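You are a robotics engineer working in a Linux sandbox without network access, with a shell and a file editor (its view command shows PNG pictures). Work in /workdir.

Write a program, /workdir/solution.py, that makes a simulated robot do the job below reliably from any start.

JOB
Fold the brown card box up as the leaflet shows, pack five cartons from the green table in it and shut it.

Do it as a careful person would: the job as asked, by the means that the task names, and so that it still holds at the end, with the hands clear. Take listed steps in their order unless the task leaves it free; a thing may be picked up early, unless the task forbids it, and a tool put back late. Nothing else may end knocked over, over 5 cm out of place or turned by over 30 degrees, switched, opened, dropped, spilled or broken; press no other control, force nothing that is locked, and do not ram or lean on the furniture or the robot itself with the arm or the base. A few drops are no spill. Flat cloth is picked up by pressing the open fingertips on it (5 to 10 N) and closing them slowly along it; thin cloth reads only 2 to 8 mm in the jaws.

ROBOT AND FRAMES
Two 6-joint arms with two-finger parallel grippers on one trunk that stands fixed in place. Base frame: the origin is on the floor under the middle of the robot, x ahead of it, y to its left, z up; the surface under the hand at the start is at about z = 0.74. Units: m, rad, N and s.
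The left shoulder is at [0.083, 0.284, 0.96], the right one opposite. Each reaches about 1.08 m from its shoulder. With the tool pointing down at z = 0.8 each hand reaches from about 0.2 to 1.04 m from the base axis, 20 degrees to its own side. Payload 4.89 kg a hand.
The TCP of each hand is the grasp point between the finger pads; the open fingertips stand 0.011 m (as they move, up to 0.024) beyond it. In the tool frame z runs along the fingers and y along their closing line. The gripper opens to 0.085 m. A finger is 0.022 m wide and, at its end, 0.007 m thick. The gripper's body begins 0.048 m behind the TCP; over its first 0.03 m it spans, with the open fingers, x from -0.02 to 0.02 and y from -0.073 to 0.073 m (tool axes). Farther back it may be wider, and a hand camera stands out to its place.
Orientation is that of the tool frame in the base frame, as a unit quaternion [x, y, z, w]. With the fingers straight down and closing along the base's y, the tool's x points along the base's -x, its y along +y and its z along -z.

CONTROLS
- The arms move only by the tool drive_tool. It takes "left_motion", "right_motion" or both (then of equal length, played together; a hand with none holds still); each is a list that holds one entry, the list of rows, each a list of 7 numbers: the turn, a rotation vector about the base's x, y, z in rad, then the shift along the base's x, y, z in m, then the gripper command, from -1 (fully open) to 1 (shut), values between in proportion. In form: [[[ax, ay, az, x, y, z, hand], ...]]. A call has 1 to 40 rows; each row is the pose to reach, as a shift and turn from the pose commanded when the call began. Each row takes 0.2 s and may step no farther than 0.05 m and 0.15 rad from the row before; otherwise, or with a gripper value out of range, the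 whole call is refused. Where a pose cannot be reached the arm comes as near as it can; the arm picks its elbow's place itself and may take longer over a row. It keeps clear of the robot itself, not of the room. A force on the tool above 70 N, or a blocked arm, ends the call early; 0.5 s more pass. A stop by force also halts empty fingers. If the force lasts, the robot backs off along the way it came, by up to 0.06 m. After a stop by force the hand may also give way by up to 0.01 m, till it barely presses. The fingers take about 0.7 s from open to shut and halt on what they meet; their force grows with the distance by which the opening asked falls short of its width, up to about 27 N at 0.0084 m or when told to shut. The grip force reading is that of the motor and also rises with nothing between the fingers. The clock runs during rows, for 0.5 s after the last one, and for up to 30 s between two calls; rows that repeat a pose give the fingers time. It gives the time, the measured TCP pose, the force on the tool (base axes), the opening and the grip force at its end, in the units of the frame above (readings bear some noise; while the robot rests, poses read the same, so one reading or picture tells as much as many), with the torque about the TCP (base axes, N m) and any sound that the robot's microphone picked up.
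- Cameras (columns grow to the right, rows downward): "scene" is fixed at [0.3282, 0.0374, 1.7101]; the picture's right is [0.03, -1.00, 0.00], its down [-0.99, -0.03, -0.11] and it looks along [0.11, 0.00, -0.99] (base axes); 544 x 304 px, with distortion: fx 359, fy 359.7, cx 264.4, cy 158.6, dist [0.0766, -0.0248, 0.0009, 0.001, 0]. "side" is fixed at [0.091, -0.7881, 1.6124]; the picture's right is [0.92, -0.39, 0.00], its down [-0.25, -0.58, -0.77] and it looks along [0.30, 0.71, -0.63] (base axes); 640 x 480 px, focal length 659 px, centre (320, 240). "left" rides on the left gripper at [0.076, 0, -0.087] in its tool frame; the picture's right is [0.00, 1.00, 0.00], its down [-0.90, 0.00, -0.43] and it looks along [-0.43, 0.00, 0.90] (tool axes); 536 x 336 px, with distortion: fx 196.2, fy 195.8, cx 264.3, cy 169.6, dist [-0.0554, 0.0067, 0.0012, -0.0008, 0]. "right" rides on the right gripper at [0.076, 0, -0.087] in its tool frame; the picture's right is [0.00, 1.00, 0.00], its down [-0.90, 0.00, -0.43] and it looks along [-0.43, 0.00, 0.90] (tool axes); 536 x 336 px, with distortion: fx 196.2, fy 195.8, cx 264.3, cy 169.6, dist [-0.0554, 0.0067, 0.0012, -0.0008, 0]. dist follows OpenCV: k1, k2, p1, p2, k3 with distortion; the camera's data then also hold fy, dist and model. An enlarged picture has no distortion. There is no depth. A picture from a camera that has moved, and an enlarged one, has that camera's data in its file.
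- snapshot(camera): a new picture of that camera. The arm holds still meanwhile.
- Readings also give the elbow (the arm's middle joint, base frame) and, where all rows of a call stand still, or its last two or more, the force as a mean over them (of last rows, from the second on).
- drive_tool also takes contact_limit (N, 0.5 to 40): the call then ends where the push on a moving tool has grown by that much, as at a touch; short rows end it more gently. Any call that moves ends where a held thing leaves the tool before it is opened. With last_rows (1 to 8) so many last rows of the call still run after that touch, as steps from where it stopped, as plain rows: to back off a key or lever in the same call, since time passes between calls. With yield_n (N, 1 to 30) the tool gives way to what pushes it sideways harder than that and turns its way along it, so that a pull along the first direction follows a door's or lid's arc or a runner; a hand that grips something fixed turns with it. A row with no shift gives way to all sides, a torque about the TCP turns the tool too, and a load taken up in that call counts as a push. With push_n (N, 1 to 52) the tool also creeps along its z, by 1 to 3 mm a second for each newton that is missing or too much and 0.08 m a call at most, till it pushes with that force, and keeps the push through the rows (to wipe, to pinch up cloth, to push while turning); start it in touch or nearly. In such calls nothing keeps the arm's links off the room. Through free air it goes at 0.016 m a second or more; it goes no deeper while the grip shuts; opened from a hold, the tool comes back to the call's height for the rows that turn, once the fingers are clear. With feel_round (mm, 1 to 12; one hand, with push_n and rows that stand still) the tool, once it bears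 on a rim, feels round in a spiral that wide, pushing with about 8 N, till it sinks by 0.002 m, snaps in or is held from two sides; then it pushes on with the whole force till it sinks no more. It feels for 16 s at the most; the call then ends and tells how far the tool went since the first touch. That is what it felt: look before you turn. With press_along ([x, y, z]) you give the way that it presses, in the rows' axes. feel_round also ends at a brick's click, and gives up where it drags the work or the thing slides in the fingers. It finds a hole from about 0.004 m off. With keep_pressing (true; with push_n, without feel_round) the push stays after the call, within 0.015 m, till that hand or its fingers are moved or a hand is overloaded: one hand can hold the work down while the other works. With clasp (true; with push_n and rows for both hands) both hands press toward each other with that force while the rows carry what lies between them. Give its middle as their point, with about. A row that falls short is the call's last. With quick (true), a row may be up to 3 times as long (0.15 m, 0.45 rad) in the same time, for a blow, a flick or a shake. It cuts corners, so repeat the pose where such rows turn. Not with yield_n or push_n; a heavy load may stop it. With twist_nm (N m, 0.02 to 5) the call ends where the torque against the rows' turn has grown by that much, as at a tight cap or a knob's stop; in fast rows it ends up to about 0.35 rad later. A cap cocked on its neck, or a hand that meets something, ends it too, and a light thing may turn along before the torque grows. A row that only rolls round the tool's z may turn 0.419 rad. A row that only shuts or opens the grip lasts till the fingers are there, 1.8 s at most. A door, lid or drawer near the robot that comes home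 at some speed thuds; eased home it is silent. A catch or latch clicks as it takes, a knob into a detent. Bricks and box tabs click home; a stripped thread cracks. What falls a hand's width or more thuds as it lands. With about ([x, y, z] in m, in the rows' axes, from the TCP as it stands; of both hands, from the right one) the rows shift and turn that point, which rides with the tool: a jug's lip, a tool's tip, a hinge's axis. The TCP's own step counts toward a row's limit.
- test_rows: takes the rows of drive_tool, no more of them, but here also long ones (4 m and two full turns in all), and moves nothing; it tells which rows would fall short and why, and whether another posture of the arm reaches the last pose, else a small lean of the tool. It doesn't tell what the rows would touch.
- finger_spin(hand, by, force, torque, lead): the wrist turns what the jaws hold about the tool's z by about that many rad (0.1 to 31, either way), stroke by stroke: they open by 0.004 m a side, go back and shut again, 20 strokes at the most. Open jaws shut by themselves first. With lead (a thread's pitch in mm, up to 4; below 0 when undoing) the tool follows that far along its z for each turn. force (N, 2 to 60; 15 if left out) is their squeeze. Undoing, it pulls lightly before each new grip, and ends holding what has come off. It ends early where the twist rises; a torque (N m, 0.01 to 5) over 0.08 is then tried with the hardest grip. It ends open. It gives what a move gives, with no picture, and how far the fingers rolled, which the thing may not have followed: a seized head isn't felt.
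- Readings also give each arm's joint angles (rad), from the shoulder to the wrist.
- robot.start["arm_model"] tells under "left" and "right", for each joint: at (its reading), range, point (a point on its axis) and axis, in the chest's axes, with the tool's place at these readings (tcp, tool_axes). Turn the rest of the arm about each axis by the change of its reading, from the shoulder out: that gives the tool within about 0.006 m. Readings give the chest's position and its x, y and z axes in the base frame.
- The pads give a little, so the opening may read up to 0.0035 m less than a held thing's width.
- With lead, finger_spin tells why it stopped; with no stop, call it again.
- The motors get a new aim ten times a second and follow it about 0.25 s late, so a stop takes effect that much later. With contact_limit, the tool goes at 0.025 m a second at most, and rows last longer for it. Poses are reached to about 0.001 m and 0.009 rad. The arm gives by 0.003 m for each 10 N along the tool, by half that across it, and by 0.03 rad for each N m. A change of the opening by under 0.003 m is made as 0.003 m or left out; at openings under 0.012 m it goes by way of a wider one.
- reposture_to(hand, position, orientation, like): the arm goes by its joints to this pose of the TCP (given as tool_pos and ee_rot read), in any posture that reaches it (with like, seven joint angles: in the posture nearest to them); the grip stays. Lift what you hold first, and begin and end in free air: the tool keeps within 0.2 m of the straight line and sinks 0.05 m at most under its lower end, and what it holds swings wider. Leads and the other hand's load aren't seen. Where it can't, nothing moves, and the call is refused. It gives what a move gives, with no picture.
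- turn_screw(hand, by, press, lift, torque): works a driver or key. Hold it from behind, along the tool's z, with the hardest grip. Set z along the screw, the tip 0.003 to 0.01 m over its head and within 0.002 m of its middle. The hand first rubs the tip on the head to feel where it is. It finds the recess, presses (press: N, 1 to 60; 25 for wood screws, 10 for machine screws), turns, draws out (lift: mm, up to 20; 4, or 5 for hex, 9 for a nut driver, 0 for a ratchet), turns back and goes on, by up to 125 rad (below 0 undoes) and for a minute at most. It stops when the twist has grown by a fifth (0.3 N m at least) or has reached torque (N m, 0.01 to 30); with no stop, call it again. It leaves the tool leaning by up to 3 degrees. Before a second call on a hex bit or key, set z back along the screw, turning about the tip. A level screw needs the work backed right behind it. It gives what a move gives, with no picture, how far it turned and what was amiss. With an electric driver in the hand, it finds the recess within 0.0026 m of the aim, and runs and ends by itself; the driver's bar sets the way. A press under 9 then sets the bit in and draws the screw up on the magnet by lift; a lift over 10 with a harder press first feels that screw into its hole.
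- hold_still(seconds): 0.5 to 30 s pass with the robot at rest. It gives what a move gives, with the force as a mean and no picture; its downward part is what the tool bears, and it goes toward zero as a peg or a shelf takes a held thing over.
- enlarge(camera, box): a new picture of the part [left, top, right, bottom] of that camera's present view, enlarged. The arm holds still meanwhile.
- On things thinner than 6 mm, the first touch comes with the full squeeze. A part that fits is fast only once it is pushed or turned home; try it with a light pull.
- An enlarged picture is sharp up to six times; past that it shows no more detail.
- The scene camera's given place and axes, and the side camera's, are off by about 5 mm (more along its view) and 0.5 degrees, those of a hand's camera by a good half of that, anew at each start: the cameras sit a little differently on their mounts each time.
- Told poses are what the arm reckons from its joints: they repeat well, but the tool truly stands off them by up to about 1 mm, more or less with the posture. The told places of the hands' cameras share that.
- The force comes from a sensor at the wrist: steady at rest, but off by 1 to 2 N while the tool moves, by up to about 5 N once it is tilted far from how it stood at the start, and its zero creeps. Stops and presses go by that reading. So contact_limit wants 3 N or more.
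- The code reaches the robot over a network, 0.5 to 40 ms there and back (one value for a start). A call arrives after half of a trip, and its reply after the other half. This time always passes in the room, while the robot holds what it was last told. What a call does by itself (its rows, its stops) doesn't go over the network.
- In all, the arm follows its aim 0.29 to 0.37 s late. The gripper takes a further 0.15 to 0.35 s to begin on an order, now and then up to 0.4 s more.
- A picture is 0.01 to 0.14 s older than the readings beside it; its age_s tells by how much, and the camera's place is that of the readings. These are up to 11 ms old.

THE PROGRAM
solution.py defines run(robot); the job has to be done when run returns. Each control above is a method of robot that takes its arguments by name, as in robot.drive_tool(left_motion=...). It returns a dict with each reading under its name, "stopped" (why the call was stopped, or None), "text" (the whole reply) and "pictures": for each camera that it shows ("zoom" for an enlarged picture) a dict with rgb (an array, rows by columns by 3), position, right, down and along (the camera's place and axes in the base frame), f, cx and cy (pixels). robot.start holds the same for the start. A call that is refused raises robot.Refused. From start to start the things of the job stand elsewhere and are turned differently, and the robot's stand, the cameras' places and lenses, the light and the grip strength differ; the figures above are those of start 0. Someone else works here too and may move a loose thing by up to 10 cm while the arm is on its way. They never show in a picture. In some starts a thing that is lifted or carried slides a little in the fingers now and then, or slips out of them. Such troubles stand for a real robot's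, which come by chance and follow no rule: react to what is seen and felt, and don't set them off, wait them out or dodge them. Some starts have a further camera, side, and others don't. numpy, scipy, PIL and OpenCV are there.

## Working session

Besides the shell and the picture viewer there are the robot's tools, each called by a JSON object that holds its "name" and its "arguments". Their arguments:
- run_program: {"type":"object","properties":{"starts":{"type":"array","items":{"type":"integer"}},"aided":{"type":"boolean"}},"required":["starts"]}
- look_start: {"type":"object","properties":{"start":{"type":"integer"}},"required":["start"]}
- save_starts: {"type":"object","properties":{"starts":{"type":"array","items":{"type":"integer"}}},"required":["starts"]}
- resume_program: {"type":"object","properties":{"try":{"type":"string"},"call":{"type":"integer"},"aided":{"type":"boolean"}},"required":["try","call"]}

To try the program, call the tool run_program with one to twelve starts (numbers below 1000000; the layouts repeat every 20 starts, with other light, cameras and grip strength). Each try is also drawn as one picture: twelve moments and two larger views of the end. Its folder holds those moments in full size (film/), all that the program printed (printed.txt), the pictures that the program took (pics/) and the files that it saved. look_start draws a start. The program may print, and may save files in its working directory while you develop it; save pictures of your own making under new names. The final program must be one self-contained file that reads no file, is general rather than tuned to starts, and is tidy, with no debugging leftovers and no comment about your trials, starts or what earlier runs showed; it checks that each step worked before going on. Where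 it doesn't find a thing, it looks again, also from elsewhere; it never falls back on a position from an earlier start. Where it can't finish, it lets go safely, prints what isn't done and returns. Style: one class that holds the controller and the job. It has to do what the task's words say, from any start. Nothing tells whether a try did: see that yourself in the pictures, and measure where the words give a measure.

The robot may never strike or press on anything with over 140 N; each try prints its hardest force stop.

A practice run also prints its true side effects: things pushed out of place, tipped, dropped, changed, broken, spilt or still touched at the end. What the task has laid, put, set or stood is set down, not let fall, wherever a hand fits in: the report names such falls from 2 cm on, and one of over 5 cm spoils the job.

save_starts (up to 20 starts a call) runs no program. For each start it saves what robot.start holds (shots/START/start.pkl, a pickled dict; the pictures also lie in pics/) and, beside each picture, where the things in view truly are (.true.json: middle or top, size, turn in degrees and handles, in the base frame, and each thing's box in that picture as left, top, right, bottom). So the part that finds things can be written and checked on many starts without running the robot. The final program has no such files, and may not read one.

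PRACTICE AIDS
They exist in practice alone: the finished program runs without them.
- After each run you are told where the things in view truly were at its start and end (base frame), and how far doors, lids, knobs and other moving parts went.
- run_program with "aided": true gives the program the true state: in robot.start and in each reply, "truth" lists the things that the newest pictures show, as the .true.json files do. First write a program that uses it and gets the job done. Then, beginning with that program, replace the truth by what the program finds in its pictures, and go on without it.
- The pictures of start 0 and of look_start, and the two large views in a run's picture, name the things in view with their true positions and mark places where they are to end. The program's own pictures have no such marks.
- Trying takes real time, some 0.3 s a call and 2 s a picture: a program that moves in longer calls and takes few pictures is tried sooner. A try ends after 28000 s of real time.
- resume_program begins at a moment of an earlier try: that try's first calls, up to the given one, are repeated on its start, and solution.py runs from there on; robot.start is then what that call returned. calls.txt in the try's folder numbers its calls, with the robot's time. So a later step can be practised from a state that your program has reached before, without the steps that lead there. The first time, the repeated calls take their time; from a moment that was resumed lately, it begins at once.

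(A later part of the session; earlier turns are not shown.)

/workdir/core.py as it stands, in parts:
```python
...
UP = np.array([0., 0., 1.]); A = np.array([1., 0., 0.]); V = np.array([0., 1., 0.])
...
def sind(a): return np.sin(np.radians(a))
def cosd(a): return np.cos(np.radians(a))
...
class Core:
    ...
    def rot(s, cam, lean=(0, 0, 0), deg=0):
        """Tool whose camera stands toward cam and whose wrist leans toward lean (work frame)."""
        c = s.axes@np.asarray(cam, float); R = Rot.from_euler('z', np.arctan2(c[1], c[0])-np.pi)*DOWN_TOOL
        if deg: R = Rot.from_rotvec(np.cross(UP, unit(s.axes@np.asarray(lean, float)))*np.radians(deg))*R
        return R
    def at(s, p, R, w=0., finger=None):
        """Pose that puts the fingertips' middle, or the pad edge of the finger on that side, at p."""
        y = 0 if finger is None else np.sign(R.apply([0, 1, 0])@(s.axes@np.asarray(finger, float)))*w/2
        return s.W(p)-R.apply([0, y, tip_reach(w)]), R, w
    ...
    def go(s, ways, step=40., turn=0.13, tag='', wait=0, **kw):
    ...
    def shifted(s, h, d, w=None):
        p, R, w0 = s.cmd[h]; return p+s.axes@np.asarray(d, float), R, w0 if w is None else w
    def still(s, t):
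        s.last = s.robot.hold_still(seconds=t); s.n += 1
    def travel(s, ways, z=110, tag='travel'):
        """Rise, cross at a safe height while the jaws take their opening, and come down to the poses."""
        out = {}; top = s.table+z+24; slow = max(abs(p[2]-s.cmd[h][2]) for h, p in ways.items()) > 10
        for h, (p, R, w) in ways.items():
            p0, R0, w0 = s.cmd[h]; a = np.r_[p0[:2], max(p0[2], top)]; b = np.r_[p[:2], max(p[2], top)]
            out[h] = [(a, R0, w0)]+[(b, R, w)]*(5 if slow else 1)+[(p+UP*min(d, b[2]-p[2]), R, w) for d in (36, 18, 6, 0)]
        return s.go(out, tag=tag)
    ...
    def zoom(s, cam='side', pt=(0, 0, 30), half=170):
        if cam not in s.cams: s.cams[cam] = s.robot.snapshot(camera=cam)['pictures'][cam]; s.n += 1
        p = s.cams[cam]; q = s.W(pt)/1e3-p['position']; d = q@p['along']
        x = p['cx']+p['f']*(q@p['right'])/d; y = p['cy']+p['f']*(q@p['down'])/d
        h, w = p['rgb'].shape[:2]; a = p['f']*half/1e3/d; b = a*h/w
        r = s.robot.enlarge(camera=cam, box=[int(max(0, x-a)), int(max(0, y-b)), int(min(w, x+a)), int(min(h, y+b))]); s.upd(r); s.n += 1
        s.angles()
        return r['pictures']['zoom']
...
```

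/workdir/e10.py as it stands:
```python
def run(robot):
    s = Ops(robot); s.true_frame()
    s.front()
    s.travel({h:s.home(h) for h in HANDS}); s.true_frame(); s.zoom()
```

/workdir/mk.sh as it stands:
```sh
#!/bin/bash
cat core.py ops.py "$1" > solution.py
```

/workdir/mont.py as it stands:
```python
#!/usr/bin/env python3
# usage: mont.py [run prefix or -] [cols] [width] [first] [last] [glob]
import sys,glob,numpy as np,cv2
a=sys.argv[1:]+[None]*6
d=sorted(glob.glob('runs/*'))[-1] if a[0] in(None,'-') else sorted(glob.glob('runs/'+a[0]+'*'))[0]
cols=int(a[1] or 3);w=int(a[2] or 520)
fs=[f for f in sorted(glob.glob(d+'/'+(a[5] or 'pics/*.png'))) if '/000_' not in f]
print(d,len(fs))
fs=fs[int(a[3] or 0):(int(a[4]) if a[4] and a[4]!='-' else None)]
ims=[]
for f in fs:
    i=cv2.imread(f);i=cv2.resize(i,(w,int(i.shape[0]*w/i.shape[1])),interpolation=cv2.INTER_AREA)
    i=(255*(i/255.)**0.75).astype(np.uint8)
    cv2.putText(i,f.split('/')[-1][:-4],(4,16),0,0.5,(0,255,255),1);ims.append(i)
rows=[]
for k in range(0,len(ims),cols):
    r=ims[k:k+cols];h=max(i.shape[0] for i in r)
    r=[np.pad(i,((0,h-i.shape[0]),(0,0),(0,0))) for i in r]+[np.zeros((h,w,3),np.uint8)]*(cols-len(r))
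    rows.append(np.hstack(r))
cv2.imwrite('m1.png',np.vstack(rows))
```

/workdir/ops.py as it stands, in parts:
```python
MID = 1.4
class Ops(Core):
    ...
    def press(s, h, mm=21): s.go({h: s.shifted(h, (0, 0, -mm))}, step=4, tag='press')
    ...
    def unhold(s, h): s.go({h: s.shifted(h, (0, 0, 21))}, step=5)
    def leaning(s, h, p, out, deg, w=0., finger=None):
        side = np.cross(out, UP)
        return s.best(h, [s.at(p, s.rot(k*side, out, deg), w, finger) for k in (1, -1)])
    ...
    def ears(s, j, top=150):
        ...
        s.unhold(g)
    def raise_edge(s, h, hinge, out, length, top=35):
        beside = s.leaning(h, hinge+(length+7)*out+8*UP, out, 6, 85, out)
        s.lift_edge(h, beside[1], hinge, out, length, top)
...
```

{"name": "resume_program", "arguments": {"try": "017_start14", "call": 108, "aided": true}}

```text
start 14: the program ran to its end; ended at 289 s after 38 calls; force stops 0; side effects: none; picture: runs/020_start14/film.png
truly, at the start (base frame, m): brown card box middle [0.545, -0.071, 0.741], turned -86.0 degrees; carton middle [0.485, 0.217, 0.751], turned -31.0 degrees; brown card box inside top [0.546, -0.071, 0.743], turned -86.0 degrees; carton middle [0.656, 0.24, 0.751], turned -30.0 degrees; carton middle [0.602, -0.372, 0.751], turned -33.0 degrees; carton middle [0.624, -0.258, 0.751], turned 27.0 degrees; carton middle [0.653, 0.136, 0.751], turned -16.0 degrees; brown card box left side middle [0.537, 0.047, 0.741], turned to 0.0 degrees (shut 90.0, open 0.0); brown card box left back ear middle [0.613, 0.052, 0.741], turned to 0.0 degrees (shut 90.0, open 0.0); brown card box left front ear middle [0.457, 0.042, 0.741], turned to -0.0 degrees (shut 90.0, open 0.0); brown card box left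 lid wing middle [0.689, 0.046, 0.741], turned to 0.0 degrees (shut 90.0, open 0.0); brown card box back wall middle [0.622, -0.066, 0.741], turned to -0.0 degrees (shut 90.0, open 0.0); brown card box front wall middle [0.467, -0.076, 0.741], turned to -0.0 degrees (shut 90.0, open 0.0); brown card box right back ear middle [0.629, -0.185, 0.741], turned to 0.0 degrees (shut 90.0, open 0.0); brown card box wall top middle [0.442, -0.078, 0.741], turned to -0.0 degrees (shut 90.0, open 0.0); brown card box right lid wing middle [0.703, -0.169, 0.741], turned to 0.0 degrees (shut 90.0, open 0.0)
truly, at the end (base frame, m): brown card box middle [0.536, -0.04, 0.742], turned -1.0 degrees; carton middle [0.42, -0.481, 0.751], turned 0.0 degrees; brown card box inside top [0.536, -0.038, 0.743], turned -1.0 degrees; carton middle [0.42, 0.42, 0.751], turned 0.0 degrees; carton middle [0.54, 0.42, 0.751], turned 0.0 degrees; carton middle [0.66, 0.42, 0.751], turned 0.0 degrees; carton middle [0.602, -0.372, 0.751], turned -33.0 degrees; brown card box lid flap middle [0.539, 0.177, 0.742], turned to -0.0 degrees (shut 90.0, open 0.0); brown card box inner wall middle [0.534, -0.168, 0.742], turned to -0.1 degrees (shut 90.0, open 0.0); brown card box wall top middle [0.535, -0.143, 0.742], turned to -0.1 degrees (shut 90.0, open 0.0); brown card box left lid wing middle [0.43, 0.113, 0.742], turned to 0.0 degrees (shut 90.0, open 0.0); brown card box left front ear middle [0.462, -0.091, 0.77], turned to 87.1 degrees (shut 90.0, open 0.0); brown card box front wall middle [0.535, -0.117, 0.742], turned to 0.3 degrees (shut 90.0, open 0.0); brown card box lid middle [0.538, 0.11, 0.742], turned to 0.2 degrees (shut 90.0, open 0.0); brown card box right front ear middle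 [0.609, -0.092, 0.77], turned to 88.6 degrees (shut 90.0, open 0.0); brown card box left side middle [0.434, -0.038, 0.764], turned to 77.0 degrees (shut 90.0, open 0.0)
truly, parts that move: brown card box left side turns from 90 (shut) to 0 (open) degrees: 0 at the start, 0 to 77 on the way, 77 at the end; brown card box left back ear turns from 90 (shut) to 0 (open) degrees: 0 at the start, 0 to 87.3 on the way, 87.3 at the end; brown card box left front ear turns from 90 (shut) to 0 (open) degrees: -0 at the start, -0 to 87.2 on the way, 87.1 at the end; brown card box left lid wing turns from 90 (shut) to 0 (open) degrees: 0 at the start, 0 to 0 on the way, 0 at the end; brown card box back wall turns from 90 (shut) to 0 (open) degrees: -0 at the start, -0.1 to -0 on the way, -0 at the end; brown card box front wall turns from 90 (shut) to 0 (open) degrees: -0 at the start, -0 to 11.2 on the way, 0.3 at the end; brown card box right back ear turns from 90 (shut) to 0 (open) degrees: 0 at the start, 0 to 87.9 on the way, 87.9 at the end; brown card box wall top turns from 90 (shut) to 0 (open) degrees: -0 at the start, -0.1 to 8.9 on the way, -0.1 at the end
```

```bash
cd /workdir && ./lg; ./mont.py - 4 320 0 - 'pics/*zoom.png'
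```

```text
frame [535.4 -39.7] 89.56
#2 t=237 travel |l [-0 30 14] F[0.2 -0.7 -0.1] w0.0 |r [-0 -113 11] F[1.0 -0.4 0.6] w84.7
#3 t=239 press |l [-0 30 7] e[-0.1 0.0 12.4] F[-6.4 1.3 29.3] w0.0
#4 t=241 edge |l F[-5 3 29] |r [-1 -106 3] e[-0.9 -4.0 1.4] F[-0.3 -15.1 2.5] w85.5
#5 t=243 start |l F[-5 4 29] |r [-1 -106 8] e[-1.0 -3.5 1.0] F[1.9 -11.9 -0.1] w85.5
#6 t=245 lift |l F[-5 4 29] |r [-1 -104 20] e[-1.0 -2.5 1.4] F[1.6 -8.3 0.8] w85.5
     ('[1 1 1]', -1.0, 0) fw=6 iw=5 lbe=87 lfe=87 ls=77 rbe=88 rfe=89 wt=6
#9 t=247 lift |l F[-4 4 29] |r [-1 -100 34] e[-1.3 -1.9 0.8] F[2.3 -7.3 0.2] w85.1
     ('[1 1 1]', -1.0, 0) fw=11 iw=8 lbe=87 lfe=87 ls=77 rbe=88 rfe=89 wt=9
#11 t=248 lift |l F[-4 4 29] |r [-1 -92 45] F[0.7 -0.6 0.0] w84.7
     ('[2 1 1]', -1.0, 0) lbe=87 lfe=87 ls=77 rbe=88 rfe=89
#13 t=250 lift |l F[-4 3 29] |r [-1 -87 56] F[0.5 -0.9 0.4] w84.7
     ('[2 1 1]', -1.0, 0) lbe=87 lfe=87 ls=77 rbe=88 rfe=89
#15 t=252  |l F[-4 3 29] |r [-1 -117 75] F[0.0 -0.4 0.1] w84.7
     ('[2 1 1]', -1.0, 0) lbe=87 ls=77 rbe=88 rs=77
#17 t=255 travel |l F[-3 2 28] |r [-0 -175 12] F[0.9 -0.4 0.9] w0.0
#18 t=261 wall |l F[-2 2 28] |r [-1 -45 83] F[0.8 -1.5 0.0] w1.9
     ('[2 -0 1]', -1.0, 0) lbe=87 lfe=87 ls=77 rbe=88 rfe=89 rs=77
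#20 t=263 roll60 |l F[-1 1 29] |r [-0 -45 63] F[1.0 -0.3 0.0] w36.5
     ('[2 -0 1]', -1.0, 0) lbe=87 lfe=87 ls=77 rbe=88 rfe=89 rs=77
#22 t=266 roll90 |l F[-1 1 28] |r [0 -39 44] F[1.0 -1.0 0.5] w50.5
     ('[2 -0 1]', -1.0, 0) lbe=87 lfe=87 ls=77 rbe=88 rfe=89
#24 t=269 roll120 |l F[-1 1 28] |r [-1 -37 27] F[1.2 -0.8 0.1] w41.4
     ('[2 -0 1]', -1.0, 0) lbe=87 lfe=87 ls=77 rbe=88 rfe=89
#26 t=271 roll150 |l F[-1 1 28] |r [-0 -43 21] F[0.4 -0.4 -0.1] w25.8
     ('[2 -0 1]', -1.0, 0) lbe=87 lfe=87 ls=77 rbe=88 rfe=89
#28 t=275 roll180 |l F[-1 1 29] |r [-0 -51 19] F[0.5 -0.2 0.0] w10.3
     ('[2 -0 1]', -1.0, 0) lbe=87 lfe=87 ls=77 rbe=88 rfe=89
#30 t=278 click |l F[-1 1 28] |r [-0 -51 19] F[1.0 -0.5 0.1] w4.9
     ('[2 -0 1]', -1.0, 0) lbe=87 lfe=87 ls=77 rbe=88 rfe=89
#32 t=280  |l F[-1 1 28] |r [-1 -51 20] F[1.0 0.0 0.0] w29.6
#33 t=281  |l F[-1 1 28] |r [-1 -51 90] F[0.1 -0.7 0.1] w29.6
     ('[2 -0 1]', -1.0, 0) lbe=87 lfe=87 ls=77 rbe=88 rfe=89 rs=77
#35 t=283  |l [-0 30 16] F[0.0 -0.2 -0.6] w0.0
#36 t=288 travel |l [-89 419 177] F[0.8 -0.2 0.1] w0.0 |r [-83 -341 176] F[0.8 0.1 0.9] w0.0
frame [535.7 -39.6] 89.2
     ('[0 -0 2]', -1.0, 0) lfe=87 ls=77 rfe=89
runs/020_start14 14
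```

```bash
cd /workdir
python3 - <<'E'
s=open('ops.py').read()
i=s.index('    def raise_edge')
s=s[:i]+'''    def loosen(s, h, R, edge, out, length, rise=16):
        """Lift a flat panel's edge a little by friction and let it down slowly: it then stays clear of the table."""
        P = lambda d, z: s.at(edge+out*(d-z*z/(2*length))+UP*z, R, 85, out)
        s.go({h: [P(6, -1.8), P(-4, -1.8)]}, step=3, tag='edge')
        s.go({h: [P(-4, 0), P(-4, 4)]}, step=1); s.go({h: P(-4, rise)}, step=2.5, wait=1.5, tag='lifted')
        s.go({h: [P(-3, 7), P(1, 3), P(6, 3)]}, step=2)
    def chain(s, wall, bend, r):
        d = lambda a: -V*cosd(a)+UP*sind(a)
        return -54.6*V+MID*UP+45.4*d(wall)+6.4*d(wall+bend/2)+r*d(wall+bend)-MID*d(wall+bend+90)
    def roll_pose(s, cam, wall, bend, lean, r=35):
        """The inner finger on the inner wall, the outer finger behind the front wall."""
        R = s.rot(cam, -V, lean); y = V*cosd(lean)+UP*sind(lean); a = wall+bend
        p = s.chain(wall, bend, 42.2)-9*(UP*cosd(lean)-V*sind(lean)) if a < 90-lean else s.chain(wall, bend, r)
        pad = p-6.5*y*np.clip((190-lean-a)/20, 0, 1)
        back = -56-6*np.clip((115-bend)/25, 0, 1)
        return s.at(pad, R, np.clip((bend-25)/20, 0, 1)*max(0, pad[1]-back)/cosd(lean), V)
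    def front(s):
        h, g = s.Fh, s.Lh; edge = -148.6*V
        beside = s.leaning(h, edge-7*V+8*UP, -V, 4, 85, -V); R = beside[1]; cam = s.axes.T@R.apply(A); cam = A*np.sign(cam[0])
        s.travel({g: s.at(30*V+14*UP, s.rot(V, V, 25)), h: beside}); s.press(g, 19)
        s.loosen(h, R, edge, -V, 94); s.peek(g)
        def up(w):
            p = s.chain(w, min(1.5*w, 20+0.09*w), 42.2)+4*V*max(0, 1-w/40)-UP*min(9, 1+w/5)
            return s.at(p, R, min(85, 130-w*1.1), -V)
        s.go({h: [s.at(edge-6*V-UP, R, 85, -V), up(0)]}, step=3, tag='edge2')
        for ws in ([1, 2, 3, 4, 6, 8, 10, 12, 14], range(17, 45, 3), range(48, 92, 4)): s.go({h: [up(w) for w in ws]}, tag='up'); s.peek(g)
        s.still(4); s.go({h: [up(w) for w in (75, 60, 45, 35)]}); s.peek(g)
        s.travel({h: s.roll_pose(cam, 35, 10, 25)}, z=100)
        s.go({h: [s.roll_pose(cam, w, 0.3*w, 30-w/9) for w in np.linspace(40, 90, 11)]}, tag='wall'); s.peek(g)
        for b0, b1 in ((27, 60), (60, 90), (90, 120), (120, 150), (150, 180)):
            s.go({h: [s.roll_pose(cam, 90, b, 20*np.clip((170-b)/50, 0, 1), 35-7*np.clip((b-120)/60, 0, 1)) for b in np.linspace(b0, b1, 11)[1:]]}, tag=f'roll{b1}'); s.peek(g)
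        s.go({h: s.shifted(h, (0, 0, 0), 5)}, wait=2, tag='click'); s.peek(g)
        s.go({h: s.shifted(h, (0, 0, 0), 30)}, wait=1.2); s.go({h: s.shifted(h, (0, 0, 70))}); s.peek(g)
        s.unhold(g)
    def peek(s, cam):
        s.zoom('side', (0, -60, 30), 130)
'''
open('ops.py','w').write(s)
E
./mk.sh e10.py
```

```text
(no output)
```

{"name": "resume_program", "arguments": {"try": "017_start14", "call": 108, "aided": true}}

```text
start 14: the program ran to its end; ended at 299 s after 41 calls; force stops 0; side effects: none; picture: runs/021_start14/film.png
truly, at the start (base frame, m): brown card box middle [0.545, -0.071, 0.741], turned -86.0 degrees; carton middle [0.485, 0.217, 0.751], turned -31.0 degrees; brown card box inside top [0.546, -0.071, 0.743], turned -86.0 degrees; carton middle [0.656, 0.24, 0.751], turned -30.0 degrees; carton middle [0.602, -0.372, 0.751], turned -33.0 degrees; carton middle [0.624, -0.258, 0.751], turned 27.0 degrees; carton middle [0.653, 0.136, 0.751], turned -16.0 degrees; brown card box left side middle [0.537, 0.047, 0.741], turned to 0.0 degrees (shut 90.0, open 0.0); brown card box left back ear middle [0.613, 0.052, 0.741], turned to 0.0 degrees (shut 90.0, open 0.0); brown card box left front ear middle [0.457, 0.042, 0.741], turned to -0.0 degrees (shut 90.0, open 0.0); brown card box left lid wing middle [0.689, 0.046, 0.741], turned to 0.0 degrees (shut 90.0, open 0.0); brown card box back wall middle [0.622, -0.066, 0.741], turned to -0.0 degrees (shut 90.0, open 0.0); brown card box front wall middle [0.467, -0.076, 0.741], turned to -0.0 degrees (shut 90.0, open 0.0); brown card box right back ear middle [0.629, -0.185, 0.741], turned to 0.0 degrees (shut 90.0, open 0.0); brown card box wall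 top middle [0.442, -0.078, 0.741], turned to -0.0 degrees (shut 90.0, open 0.0); brown card box right lid wing middle [0.703, -0.169, 0.741], turned to 0.0 degrees (shut 90.0, open 0.0)
truly, at the end (base frame, m): brown card box middle [0.536, -0.039, 0.742], turned -1.0 degrees; carton middle [0.42, -0.481, 0.751], turned 0.0 degrees; brown card box inside top [0.536, -0.038, 0.743], turned -1.0 degrees; carton middle [0.42, 0.42, 0.751], turned 0.0 degrees; carton middle [0.54, 0.42, 0.751], turned 0.0 degrees; carton middle [0.66, 0.42, 0.751], turned 0.0 degrees; carton middle [0.602, -0.372, 0.751], turned -33.0 degrees; brown card box lid flap middle [0.539, 0.177, 0.742], turned to -0.0 degrees (shut 90.0, open 0.0); brown card box inner wall middle [0.535, -0.106, 0.807], turned to 1.4 degrees (shut 90.0, open 0.0); brown card box wall top middle [0.535, -0.116, 0.783], turned to 51.1 degrees (shut 90.0, open 0.0); brown card box left lid wing middle [0.43, 0.114, 0.742], turned to 0.0 degrees (shut 90.0, open 0.0); brown card box front wall middle [0.535, -0.106, 0.761], turned to 59.2 degrees (shut 90.0, open 0.0); brown card box left front ear middle [0.463, -0.086, 0.769], turned to 97.6 degrees (shut 90.0, open 0.0); brown card box lid middle [0.538, 0.11, 0.742], turned to 0.1 degrees (shut 90.0, open 0.0); brown card box right front ear middle [0.608, -0.088, 0.768], turned to 97.7 degrees (shut 90.0, open 0.0); brown card box left side middle [0.436, -0.038, 0.764], turned to 80.1 degrees (shut 90.0, open 0.0)
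truly, parts that move: brown card box left side turns from 90 (shut) to 0 (open) degrees: 0 at the start, 0 to 91.7 on the way, 80.1 at the end; brown card box left back ear turns from 90 (shut) to 0 (open) degrees: 0 at the start, 0 to 87.3 on the way, 87.3 at the end; brown card box left front ear turns from 90 (shut) to 0 (open) degrees: -0 at the start, -0 to 166.5 on the way, 97.6 at the end; brown card box left lid wing turns from 90 (shut) to 0 (open) degrees: 0 at the start, 0 to 0 on the way, 0 at the end; brown card box back wall turns from 90 (shut) to 0 (open) degrees: -0 at the start, -0.1 to -0 on the way, 0 at the end; brown card box front wall turns from 90 (shut) to 0 (open) degrees: -0 at the start, -0 to 103.2 on the way, 59.2 at the end; brown card box right back ear turns from 90 (shut) to 0 (open) degrees: 0 at the start, 0 to 87.9 on the way, 87.9 at the end; brown card box wall top turns from 90 (shut) to 0 (open) degrees: -0 at the start, -0 to 91.7 on the way, 51.1 at the end
```

```bash
cd /workdir && ./lg; ./mont.py - 4 320 0 - 'pics/*zoom.png'
```

```text
frame [535.4 -39.7] 89.56
#2 t=237 travel |l [-0 30 14] F[0.1 -0.5 -0.2] w0.0 |r [-0 -113 11] F[0.9 -0.8 1.0] w84.7
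#3 t=238 press |l [-0 30 7] e[-0.2 -0.1 12.4] F[-6.7 1.2 29.2] w0.0
#4 t=240 edge |l F[-6 2 29] |r [-0 -107 3] e[-0.1 -4.2 1.3] F[1.3 -13.6 2.8] w85.5
#5 t=242  |l F[-5 3 29] |r [-0 -106 7] e[-0.3 -3.4 0.1] F[1.6 -13.8 0.6] w85.5
#6 t=246 lifted |l F[-5 4 29] |r [-0 -104 20] e[-0.2 -2.7 0.4] F[1.8 -9.6 1.0] w85.5
#7 t=248  |l F[-4 4 29] |r [-0 -112 6] F[1.0 -0.9 -0.1] w84.7
     ('[1 1 1]', -1.0, 0) lbe=87 lfe=87 ls=77 rbe=88 rfe=89
#10 t=250 edge2 |l F[-4 4 29] |r [-0 -105 3] e[-0.1 -2.9 0.5] F[1.8 -13.6 2.5] w85.5
#11 t=253 up |l F[-4 5 28] |r [-0 -97 38] e[-0.3 -2.0 0.2] F[2.3 -6.4 0.5] w85.1
     ('[2 1 1]', -1.0, 0) fw=15 iw=9 lbe=87 lfe=87 ls=77 rbe=88 rfe=89 wt=10
#13 t=256 up |l F[-3 4 28] |r [-1 -68 72] F[-0.2 -3.1 1.5] w83.2
     ('[2 1 1]', -1.0, 0) fw=43 iw=10 lbe=87 lfe=87 ls=77 rbe=88 rfe=89 wt=11
#15 t=259 up |l F[-3 4 28] |r [-0 -22 84] F[0.4 -3.6 0.4] w33.4
     ('[2 1 1]', -1.0, 0) fw=94 iw=8 lbe=87 lfe=108 ls=77 rbe=88 rs=77 wt=9
#18 t=265  |l F[-2 2 28] |r [-1 -77 63] F[0.6 -0.1 0.6] w84.7
     ('[2 1 1]', -1.0, 0) fw=52 lbe=87 lfe=87 ls=76 rbe=88 rfe=89
#20 t=268 travel |l F[-2 1 28] |r [-1 -129 50] F[1.0 -0.8 0.7] w0.0
#21 t=272 wall |l F[-1 1 28] |r [-0 -45 84] e[-0.6 0.2 1.9] F[-0.4 -2.1 3.4] w1.9
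     ('[2 1 1]', -1.0, 0) fw=94 iw=8 lbe=87 lfe=104 ls=76 rbe=88 rfe=105 wt=9
#23 t=274 roll60 |l F[-1 1 28] |r [-0 -45 65] e[-0.2 0.1 2.7] F[1.6 -2.0 5.6] w36.9
     ('[2 1 1]', -1.0, 0) fw=99 iw=13 lbe=87 lfe=128 ls=71 rbe=88 rfe=138 wt=24
#25 t=277 roll90 |l F[-1 1 28] |r [0 -38 48] e[-0.1 0.6 3.4] F[0.2 -1.2 6.6] w50.2
     ('[2 1 1]', -1.0, 0) fw=103 iw=12 lbe=87 lfe=138 ls=69 rbe=88 rfe=144 wt=49
#27 t=280 roll120 |l F[-0 0 27] |r [0 -34 44] e[0.0 2.4 15.9] F[-2.6 2.9 34.6] w44.5
     ('[2 1 1]', -1.0, 0) fw=103 iw=13 lbe=87 lfe=146 ls=72 rbe=88 rfe=147 wt=55
#29 t=282 roll150 |l F[2 -1 25] |r [1 -32 47] e[0.4 10.6 25.9] F[-10.9 23.8 56.8] w31.9
     ('[2 1 1]', -1.0, 0) fw=101 iw=13 lbe=87 lfe=151 ls=75 rbe=88 rfe=152 wt=62
#31 t=285 roll180 |l F[2 -1 26] |r [1 -40 46] e[0.6 9.9 26.2] F[-9.9 19.3 57.3] w29.3
     ('[2 -0 1]', -1.0, 0) fw=91 iw=3 lbe=87 lfe=166 ls=92 rbe=88 rfe=166 wt=88
#33 t=288 click |l F[2 -2 26] |r [1 -42 46] e[0.7 8.6 26.1] F[-10.0 14.7 57.9] w28.9
     ('[2 -0 1]', -1.0, 0) fw=89 lbe=87 lfe=166 ls=92 rbe=88 rfe=166 wt=92
#35 t=290  |l F[-1 -0 28] |r [1 -51 24] e[0.9 0.6 4.4] F[1.9 0.3 7.7] w33.4
#36 t=292  |l F[-1 1 4] |r [-1 -51 88] e[-1.0 0.2 -1.6] F[0.4 0.5 -0.1] w29.6 STOP stopped in row 2 (right hand): the held thing left the tool; the commanded pose is now the measured one
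     ('[2 1 1]', -1.0, 0) fw=59 lbe=87 lfe=98 ls=80 rbe=88 rs=80 wt=51
#38 t=294  |l [0 30 15] e[0.4 0.0 -1.4] F[0.5 -0.2 -0.7] w0.0
#39 t=299 travel |l [-88 419 175] F[0.9 -0.3 0.0] w0.0 |r [-82 -341 176] F[0.2 0.6 0.1] w0.0
frame [536.1 -39.5] 89.12
     ('[-0 0 2]', -1.0, 0) fw=59 lfe=98 ls=80 rfe=98 wt=51
runs/021_start14 14
```

View /workdir/m1.png

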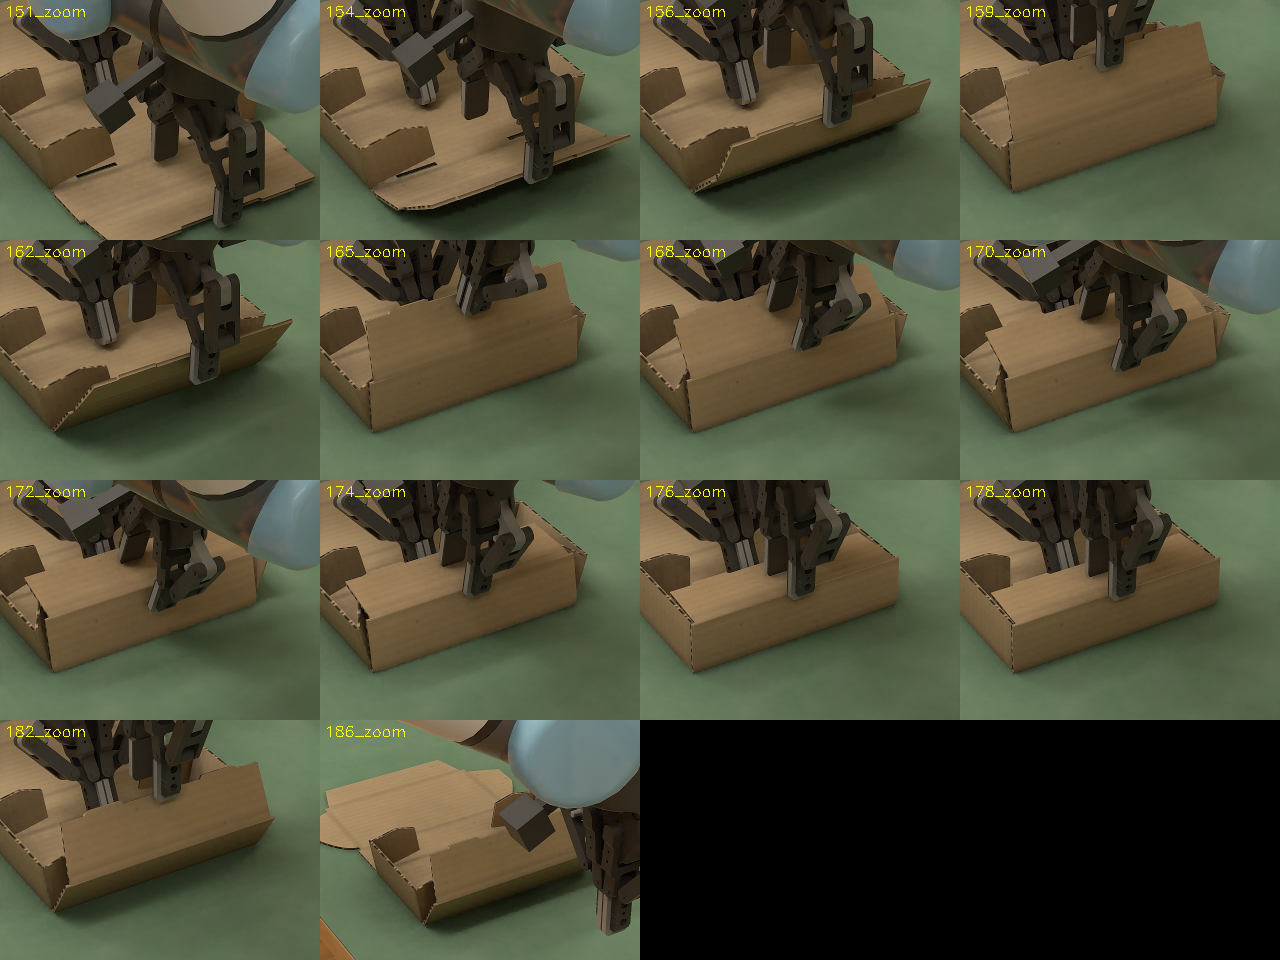

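```bash
cd /workdir
for r in 009 010 011 012; do echo == $r; ./lg $r | cut -c1-170 | tail -22; done
```

```text
== 009
RES z 2.9129218939408394 sq 5 point [134.7 0.6 13.5] angle -0.0 -0.0 card bottom z 0.0
#41 t=65 away |l F [-3.3 -2.7 23.4] |r tip [105.4 -0.2 14.7] e [-0.2 -0.2 0.8] F [1.1 0.8 0.2] w 85.1
#42 t=65 above |l F [-2.7 -2.9 23.3] |r tip [103.0 0.5 11.2] e [-0.6 0.5 0.8] F [2.0 0.5 -0.2] w 85.1
#43 t=68 in |l F [-2.8 -2.5 23.1] |r tip [92.7 0.5 1.9] e [0.2 0.5 1.4] F [2.4 1.0 2.3] w 85.1
#44 t=69 arc |l F [-2.6 -2.5 22.8] |r tip [91.0 0.4 10.5] e [-0.1 0.4 0.2] F [1.2 0.9 -0.5] w 85.1
RES z 2.112921893940839 sq 5 point [135.4 0.4 12.2] angle -0.0 -0.0 card bottom z 0.0
#47 t=74 away |l F [-2.5 -2.1 23.1] |r tip [105.6 0.6 13.5] e [0.0 0.6 0.9] F [0.5 1.6 0.2] w 85.1
#48 t=75 above |l F [-2.4 -2.4 23.0] |r tip [103.3 -0.2 11.1] e [-0.3 -0.1 0.7] F [0.4 0.7 0.3] w 85.1
#49 t=77 in |l F [-2.1 -2.0 22.7] |r tip [92.8 0.8 1.6] e [0.3 0.8 2.1] F [2.9 0.7 2.6] w 85.1
#50 t=79 arc |l F [-2.3 -2.2 22.6] |r tip [91.2 0.4 10.2] e [-0.1 0.4 0.9] F [0.3 1.3 -0.1] w 85.1
RES z 1.1129218939408392 sq 5 point [135.6 0.3 11.8] angle -0.0 -0.0 card bottom z 0.0
#53 t=83 away |l F [-2.8 -2.1 23.0] |r tip [105.5 0.2 12.9] e [-0.1 0.2 0.7] F [0.7 0.5 -0.2] w 85.1
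#54 t=84 above |l F [-2.0 -2.0 22.7] |r tip [103.4 -0.4 11.0] e [-0.3 -0.3 0.6] F [1.2 0.4 -0.7] w 85.1
#55 t=86 in |l F [-2.0 -2.1 23.0] |r tip [94.1 0.5 1.4] e [-0.4 0.5 1.9] F [2.4 0.7 2.2] w 85.1
#56 t=88 arc |l F [-1.9 -1.8 22.5] |r tip [92.8 0.2 9.9] e [-0.5 0.2 0.1] F [1.0 0.9 0.2] w 85.1
RES z 1.1129218939408392 sq 3 point [137.2 0.1 11.5] angle -0.0 -0.0 card bottom z 0.0
#59 t=92 away |l F [-2.0 -1.8 22.7] |r tip [104.9 0.8 12.5] e [-0.7 0.8 0.6] F [0.4 0.8 -0.5] w 85.1
#60 t=93 above |l F [-1.7 -2.1 22.9] |r tip [102.9 0.4 10.8] e [-0.7 0.4 0.4] F [1.2 1.0 0.2] w 85.1
#61 t=96 in |l F [-2.1 -1.9 22.8] |r tip [96.3 0.3 -1.5] e [3.6 0.3 0.6] F [11.4 1.3 1.3] w 85.5
#62 t=97 arc |l F [-2.8 -2.0 23.4] |r tip [94.9 0.2 8.3] e [3.0 0.3 0.5] F [10.8 1.6 -0.9] w 85.5
RES z -0.3870781060591608 sq 5 point [139.3 0.1 10.3] angle 12.1 12.2 card bottom z 9.4
#65 t=102 away |l F [-2.8 -1.8 22.8] |r tip [104.8 0.5 11.2] e [-0.8 0.6 0.5] F [0.3 0.5 -0.9] w 85.1
== 010
      ('[1 1 1]', -86.0, 0) bw=0 fw=-0 lbe=0 lfe=-0 ls=0 rbe=0 rfe=0 rs=44 wt=-0
#22 t=46 to wall |l F [-1.2 -3.5 25.0] |r tip [86.3 -0.0 17.8] e [-0.1 -0.1 0.7] F [1.3 1.1 0.7] w 85.1
#23 t=50 arc 110 |l F [-1.6 -3.7 25.1] |r tip [41.1 -0.1 29.7] e [-0.2 -0.1 0.6] F [2.7 2.0 0.8] w 85.1
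      ('[1 1 1]', -86.0, 0) bw=0 fw=-0 lbe=0 lfe=-0 ls=0 rbe=0 rfe=0 rs=109 wt=-0
#25 t=51 back |l F [-1.7 -3.8 25.3] |r tip [76.5 -0.1 24.9] e [-0.0 -0.1 0.0] F [0.6 0.1 -0.5] w 85.1
      ('[1 1 1]', -86.0, 0) bw=0 fw=-0 lbe=0 lfe=-0 ls=0 rbe=0 rfe=0 rs=60 wt=-0
#27 t=52 to wall |l F [-1.0 -3.2 25.0] |r tip [76.7 0.0 25.3] e [0.1 -0.0 0.4] F [0.8 1.2 0.1] w 85.1
#28 t=56 arc 125 |l F [-1.3 -3.1 24.9] |r tip [32.8 -0.1 26.0] e [0.5 -0.2 1.2] F [1.4 1.5 2.2] w 85.1
      ('[1 1 1]', -86.0, 0) bw=0 fw=-0 lbe=0 lfe=-0 ls=0 rbe=0 rfe=0 rs=122 wt=-0
#30 t=57 back |l F [-1.8 -3.6 25.2] |r tip [66.0 -0.6 29.9] e [0.1 -0.7 0.6] F [0.8 0.1 -0.1] w 85.1
      ('[1 1 1]', -86.0, 0) bw=0 fw=-0 lbe=0 lfe=-0 ls=0 rbe=0 rfe=0 rs=75 wt=-0
      ('[1 1 1]', -86.0, 0) bw=0 fw=-0 lbe=0 lfe=-0 ls=0 rbe=0 rfe=0 rs=75 wt=-0
#34 t=79 to wall |l F [-0.6 -2.6 24.5] |r tip [66.4 -0.3 29.6] e [0.5 -0.3 0.3] F [1.2 0.2 0.6] w 85.1
#35 t=83 arc 140 |l F [-1.6 -2.3 24.0] |r tip [26.2 0.5 20.6] e [1.6 0.4 2.2] F [8.0 -0.7 3.1] w 85.1
      ('[1 1 1]', -86.0, 0) bw=0 fw=-0 lbe=0 lfe=-0 ls=0 rbe=-1 rfe=-1 rs=135 wt=-0
#37 t=84 back |l F [-1.3 -2.1 24.4] |r tip [53.8 0.0 31.7] e [-0.4 -0.0 0.8] F [0.4 0.6 -0.3] w 85.1
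      ('[1 1 1]', -86.0, 0) bw=0 fw=-0 lbe=0 lfe=-0 ls=0 rbe=-1 rfe=-1 rs=91 wt=-0
#39 t=85 to wall |l F [-1.1 -2.2 24.2] |r tip [53.4 -0.2 31.4] e [0.1 -0.2 0.5] F [1.8 0.2 -0.5] w 85.1
#40 t=89 arc 160 |l F [-5.9 -1.2 22.2] |r tip [22.5 0.5 14.3] e [4.9 0.5 7.1] F [19.7 -3.5 17.6] w 85.9
      ('[0 1 1]', -86.0, 0) bw=0 fw=-0 lbe=0 lfe=-0 ls=0 rbe=-22 rfe=-22 rs=145 wt=-0
#42 t=91 back |l F [-2.3 -1.8 24.5] |r tip [41.3 -0.4 29.2] e [0.1 -0.5 0.1] F [1.3 -0.1 -0.8] w 85.1
      ('[0 1 1]', -86.0, 0) bw=0 fw=-0 lbe=0 lfe=-0 ls=0 rbe=-9 rfe=-9 rs=109 wt=-0
== 011
      ('[0 0 1]', -86.0, 0) bw=0 fw=-0 lbe=0 lfe=-0 ls=0 rbe=0 rfe=0 rs=53 wt=-0
#4 t=54 arc 110 |l F [-1.4 -3.4 25.0] |r tip [42.1 0.0 29.1] e [0.8 -0.0 0.0] F [3.4 2.2 1.9] w 85.1
      ('[0 0 1]', -86.0, 0) bw=0 fw=-0 lbe=0 lfe=-0 ls=0 rbe=0 rfe=0 rs=107 wt=-0
#6 t=67 back |l F [-1.0 -3.2 24.9] |r tip [92.5 0.2 8.2] e [-0.0 0.2 -0.2] F [0.2 0.2 -0.2] w 85.1
      ('[0 0 1]', -87.0, 0) bw=0 fw=-0 lbe=0 lfe=-0 ls=0 rbe=0 rfe=0 rs=62 wt=-0
#8 t=71 arc 125 |l F [-1.1 -2.6 24.4] |r tip [32.2 0.1 24.8] e [-0.1 0.1 -0.0] F [1.9 -0.5 2.0] w 85.1
      ('[0 0 1]', -87.0, 0) bw=0 fw=-0 lbe=0 lfe=-0 ls=0 rbe=0 rfe=0 rs=123 wt=-0
#10 t=73 back |l F [-1.3 -2.8 24.6] |r tip [92.3 -0.1 8.3] e [-0.2 -0.1 -0.1] F [-0.5 1.1 0.0] w 85.1
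      ('[0 0 1]', -87.0, 0) bw=0 fw=-0 lbe=0 lfe=-0 ls=0 rbe=0 rfe=0 rs=66 wt=-0
#12 t=77 arc 140 |l F [-1.5 -2.7 24.4] |r tip [25.8 0.7 19.5] e [1.1 0.6 1.1] F [5.1 0.4 3.4] w 85.1
      ('[0 0 1]', -87.0, 0) bw=0 fw=-0 lbe=0 lfe=-0 ls=0 rbe=-1 rfe=-1 rs=135 wt=-0
#14 t=80 back |l F [-1.1 -2.8 24.8] |r tip [92.8 -0.7 8.5] e [0.2 -0.6 0.1] F [0.2 0.8 0.3] w 85.1
      ('[0 0 1]', -87.0, 0) bw=0 fw=-0 lbe=0 lfe=-0 ls=0 rbe=-1 rfe=-1 rs=71 wt=-0
#16 t=84 arc 140 |l F [-1.6 -2.3 24.5] |r tip [25.6 0.1 19.5] e [0.9 0.0 1.1] F [6.2 0.4 2.4] w 85.1
      ('[0 0 1]', -86.0, 0) bw=0 fw=-0 lbe=0 lfe=-0 ls=0 rbe=-2 rfe=-2 rs=136 wt=-0
#18 t=97 back |l F [-2.1 -2.4 24.9] |r tip [92.8 0.3 8.4] e [0.2 0.3 0.0] F [0.2 1.0 0.0] w 85.1
      ('[0 0 1]', -86.0, 0) bw=0 fw=-0 lbe=0 lfe=-0 ls=0 rbe=-1 rfe=-1 rs=80 wt=-0
#20 t=101 arc 155 |l F [-4.0 -1.5 23.2] |r tip [22.7 0.6 15.4] e [3.7 0.5 5.2] F [14.4 -2.5 13.3] w 85.5
      ('[0 0 1]', -86.0, 0) bw=0 fw=-0 lbe=0 lfe=-0 ls=0 rbe=-15 rfe=-15 rs=143 wt=-0
#22 t=104 back |l F [-2.5 -2.6 25.2] |r tip [92.3 0.1 8.6] e [-0.2 0.1 0.2] F [0.8 0.8 0.1] w 85.1
      ('[-1 0 1]', -86.0, 0) bw=0 fw=-0 lbe=0 lfe=-0 ls=0 rbe=-5 rfe=-5 rs=82 wt=-0
      ('[0 0 1]', -86.0, 0) bw=0 fw=-0 lbe=0 lfe=-0 ls=0 rbe=-5 rfe=-5 rs=82 wt=-0
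== 012
#1 t=51 arc 135 |l F [-0.9 -3.4 25.0] |r tip [27.5 0.2 21.3] e [0.5 0.2 0.6] F [1.6 0.9 2.3] w 85.1
      ('[0 0 1]', -86.0, 0) bw=0 fw=-0 lbe=0 lfe=-0 ls=0 rbe=0 rfe=0 rs=132 wt=-0
#4 t=57 back |l F [-1.3 -3.0 24.7] |r tip [79.8 0.4 22.2] e [-0.0 0.4 -0.5] F [-0.2 0.3 -0.5] w 85.1
      ('[0 0 1]', -86.0, 0) bw=0 fw=-0 lbe=0 lfe=-0 ls=0 rbe=0 rfe=0 rs=74 wt=-0
#6 t=58 arc 135 |l F [-1.4 -3.1 25.2] |r tip [26.8 0.3 21.1] e [-0.2 0.3 0.4] F [2.2 0.8 1.6] w 85.1
      ('[0 0 1]', -87.0, 0) bw=0 fw=-0 lbe=0 lfe=-0 ls=0 rbe=0 rfe=0 rs=132 wt=-0
#8 t=67 back |l F [-1.5 -2.8 24.7] |r tip [79.8 -0.4 22.4] e [0.0 -0.4 -0.3] F [0.8 0.5 0.7] w 85.1
      ('[0 0 1]', -87.0, 0) bw=0 fw=-0 lbe=0 lfe=-0 ls=0 rbe=0 rfe=0 rs=78 wt=-0
#10 t=68 arc 135 |l F [-1.1 -3.0 25.2] |r tip [27.0 0.3 20.9] e [-0.0 0.2 0.2] F [0.9 0.5 1.4] w 85.1
      ('[0 0 1]', -87.0, 0) bw=0 fw=-0 lbe=0 lfe=-0 ls=0 rbe=0 rfe=0 rs=133 wt=-0
#12 t=91 back |l F [-1.9 -2.6 25.0] |r tip [79.2 -0.3 23.0] e [-0.6 -0.3 0.3] F [0.1 0.4 -0.1] w 85.1
      ('[0 0 1]', -87.0, 0) bw=0 fw=-0 lbe=0 lfe=-0 ls=0 rbe=0 rfe=0 rs=79 wt=-0
#14 t=92 arc 135 |l F [-0.9 -2.4 24.7] |r tip [27.3 0.1 21.3] e [0.3 0.0 0.6] F [1.1 0.6 2.3] w 85.1
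      ('[0 0 1]', -87.0, 0) bw=0 fw=-0 lbe=0 lfe=-0 ls=0 rbe=0 rfe=0 rs=132 wt=-0
#16 t=125 back |l F [-1.1 -2.0 24.5] |r tip [79.7 0.4 22.3] e [-0.1 0.4 -0.4] F [0.8 0.3 0.3] w 85.1
      ('[0 0 1]', -87.0, 0) bw=0 fw=-0 lbe=0 lfe=-0 ls=0 rbe=0 rfe=0 rs=79 wt=-0
#18 t=126 arc 135 |l F [-0.5 -1.8 24.4] |r tip [27.2 0.7 21.1] e [0.1 0.6 0.4] F [1.5 -0.9 1.3] w 85.1
      ('[0 0 1]', -87.0, 0) bw=0 fw=-0 lbe=0 lfe=-0 ls=0 rbe=0 rfe=0 rs=132 wt=-0
#20 t=189 back |l F [-1.4 -1.4 24.7] |r tip [79.9 0.1 22.9] e [0.1 0.1 0.2] F [0.6 0.8 0.5] w 85.1
      ('[0 0 1]', -87.0, 0) bw=0 fw=-0 lbe=0 lfe=-0 ls=0 rbe=0 rfe=0 rs=79 wt=-0
      ('[0 0 1]', -87.0, 0) bw=0 fw=-0 lbe=0 lfe=-0 ls=0 rbe=0 rfe=0 rs=79 wt=-0
```

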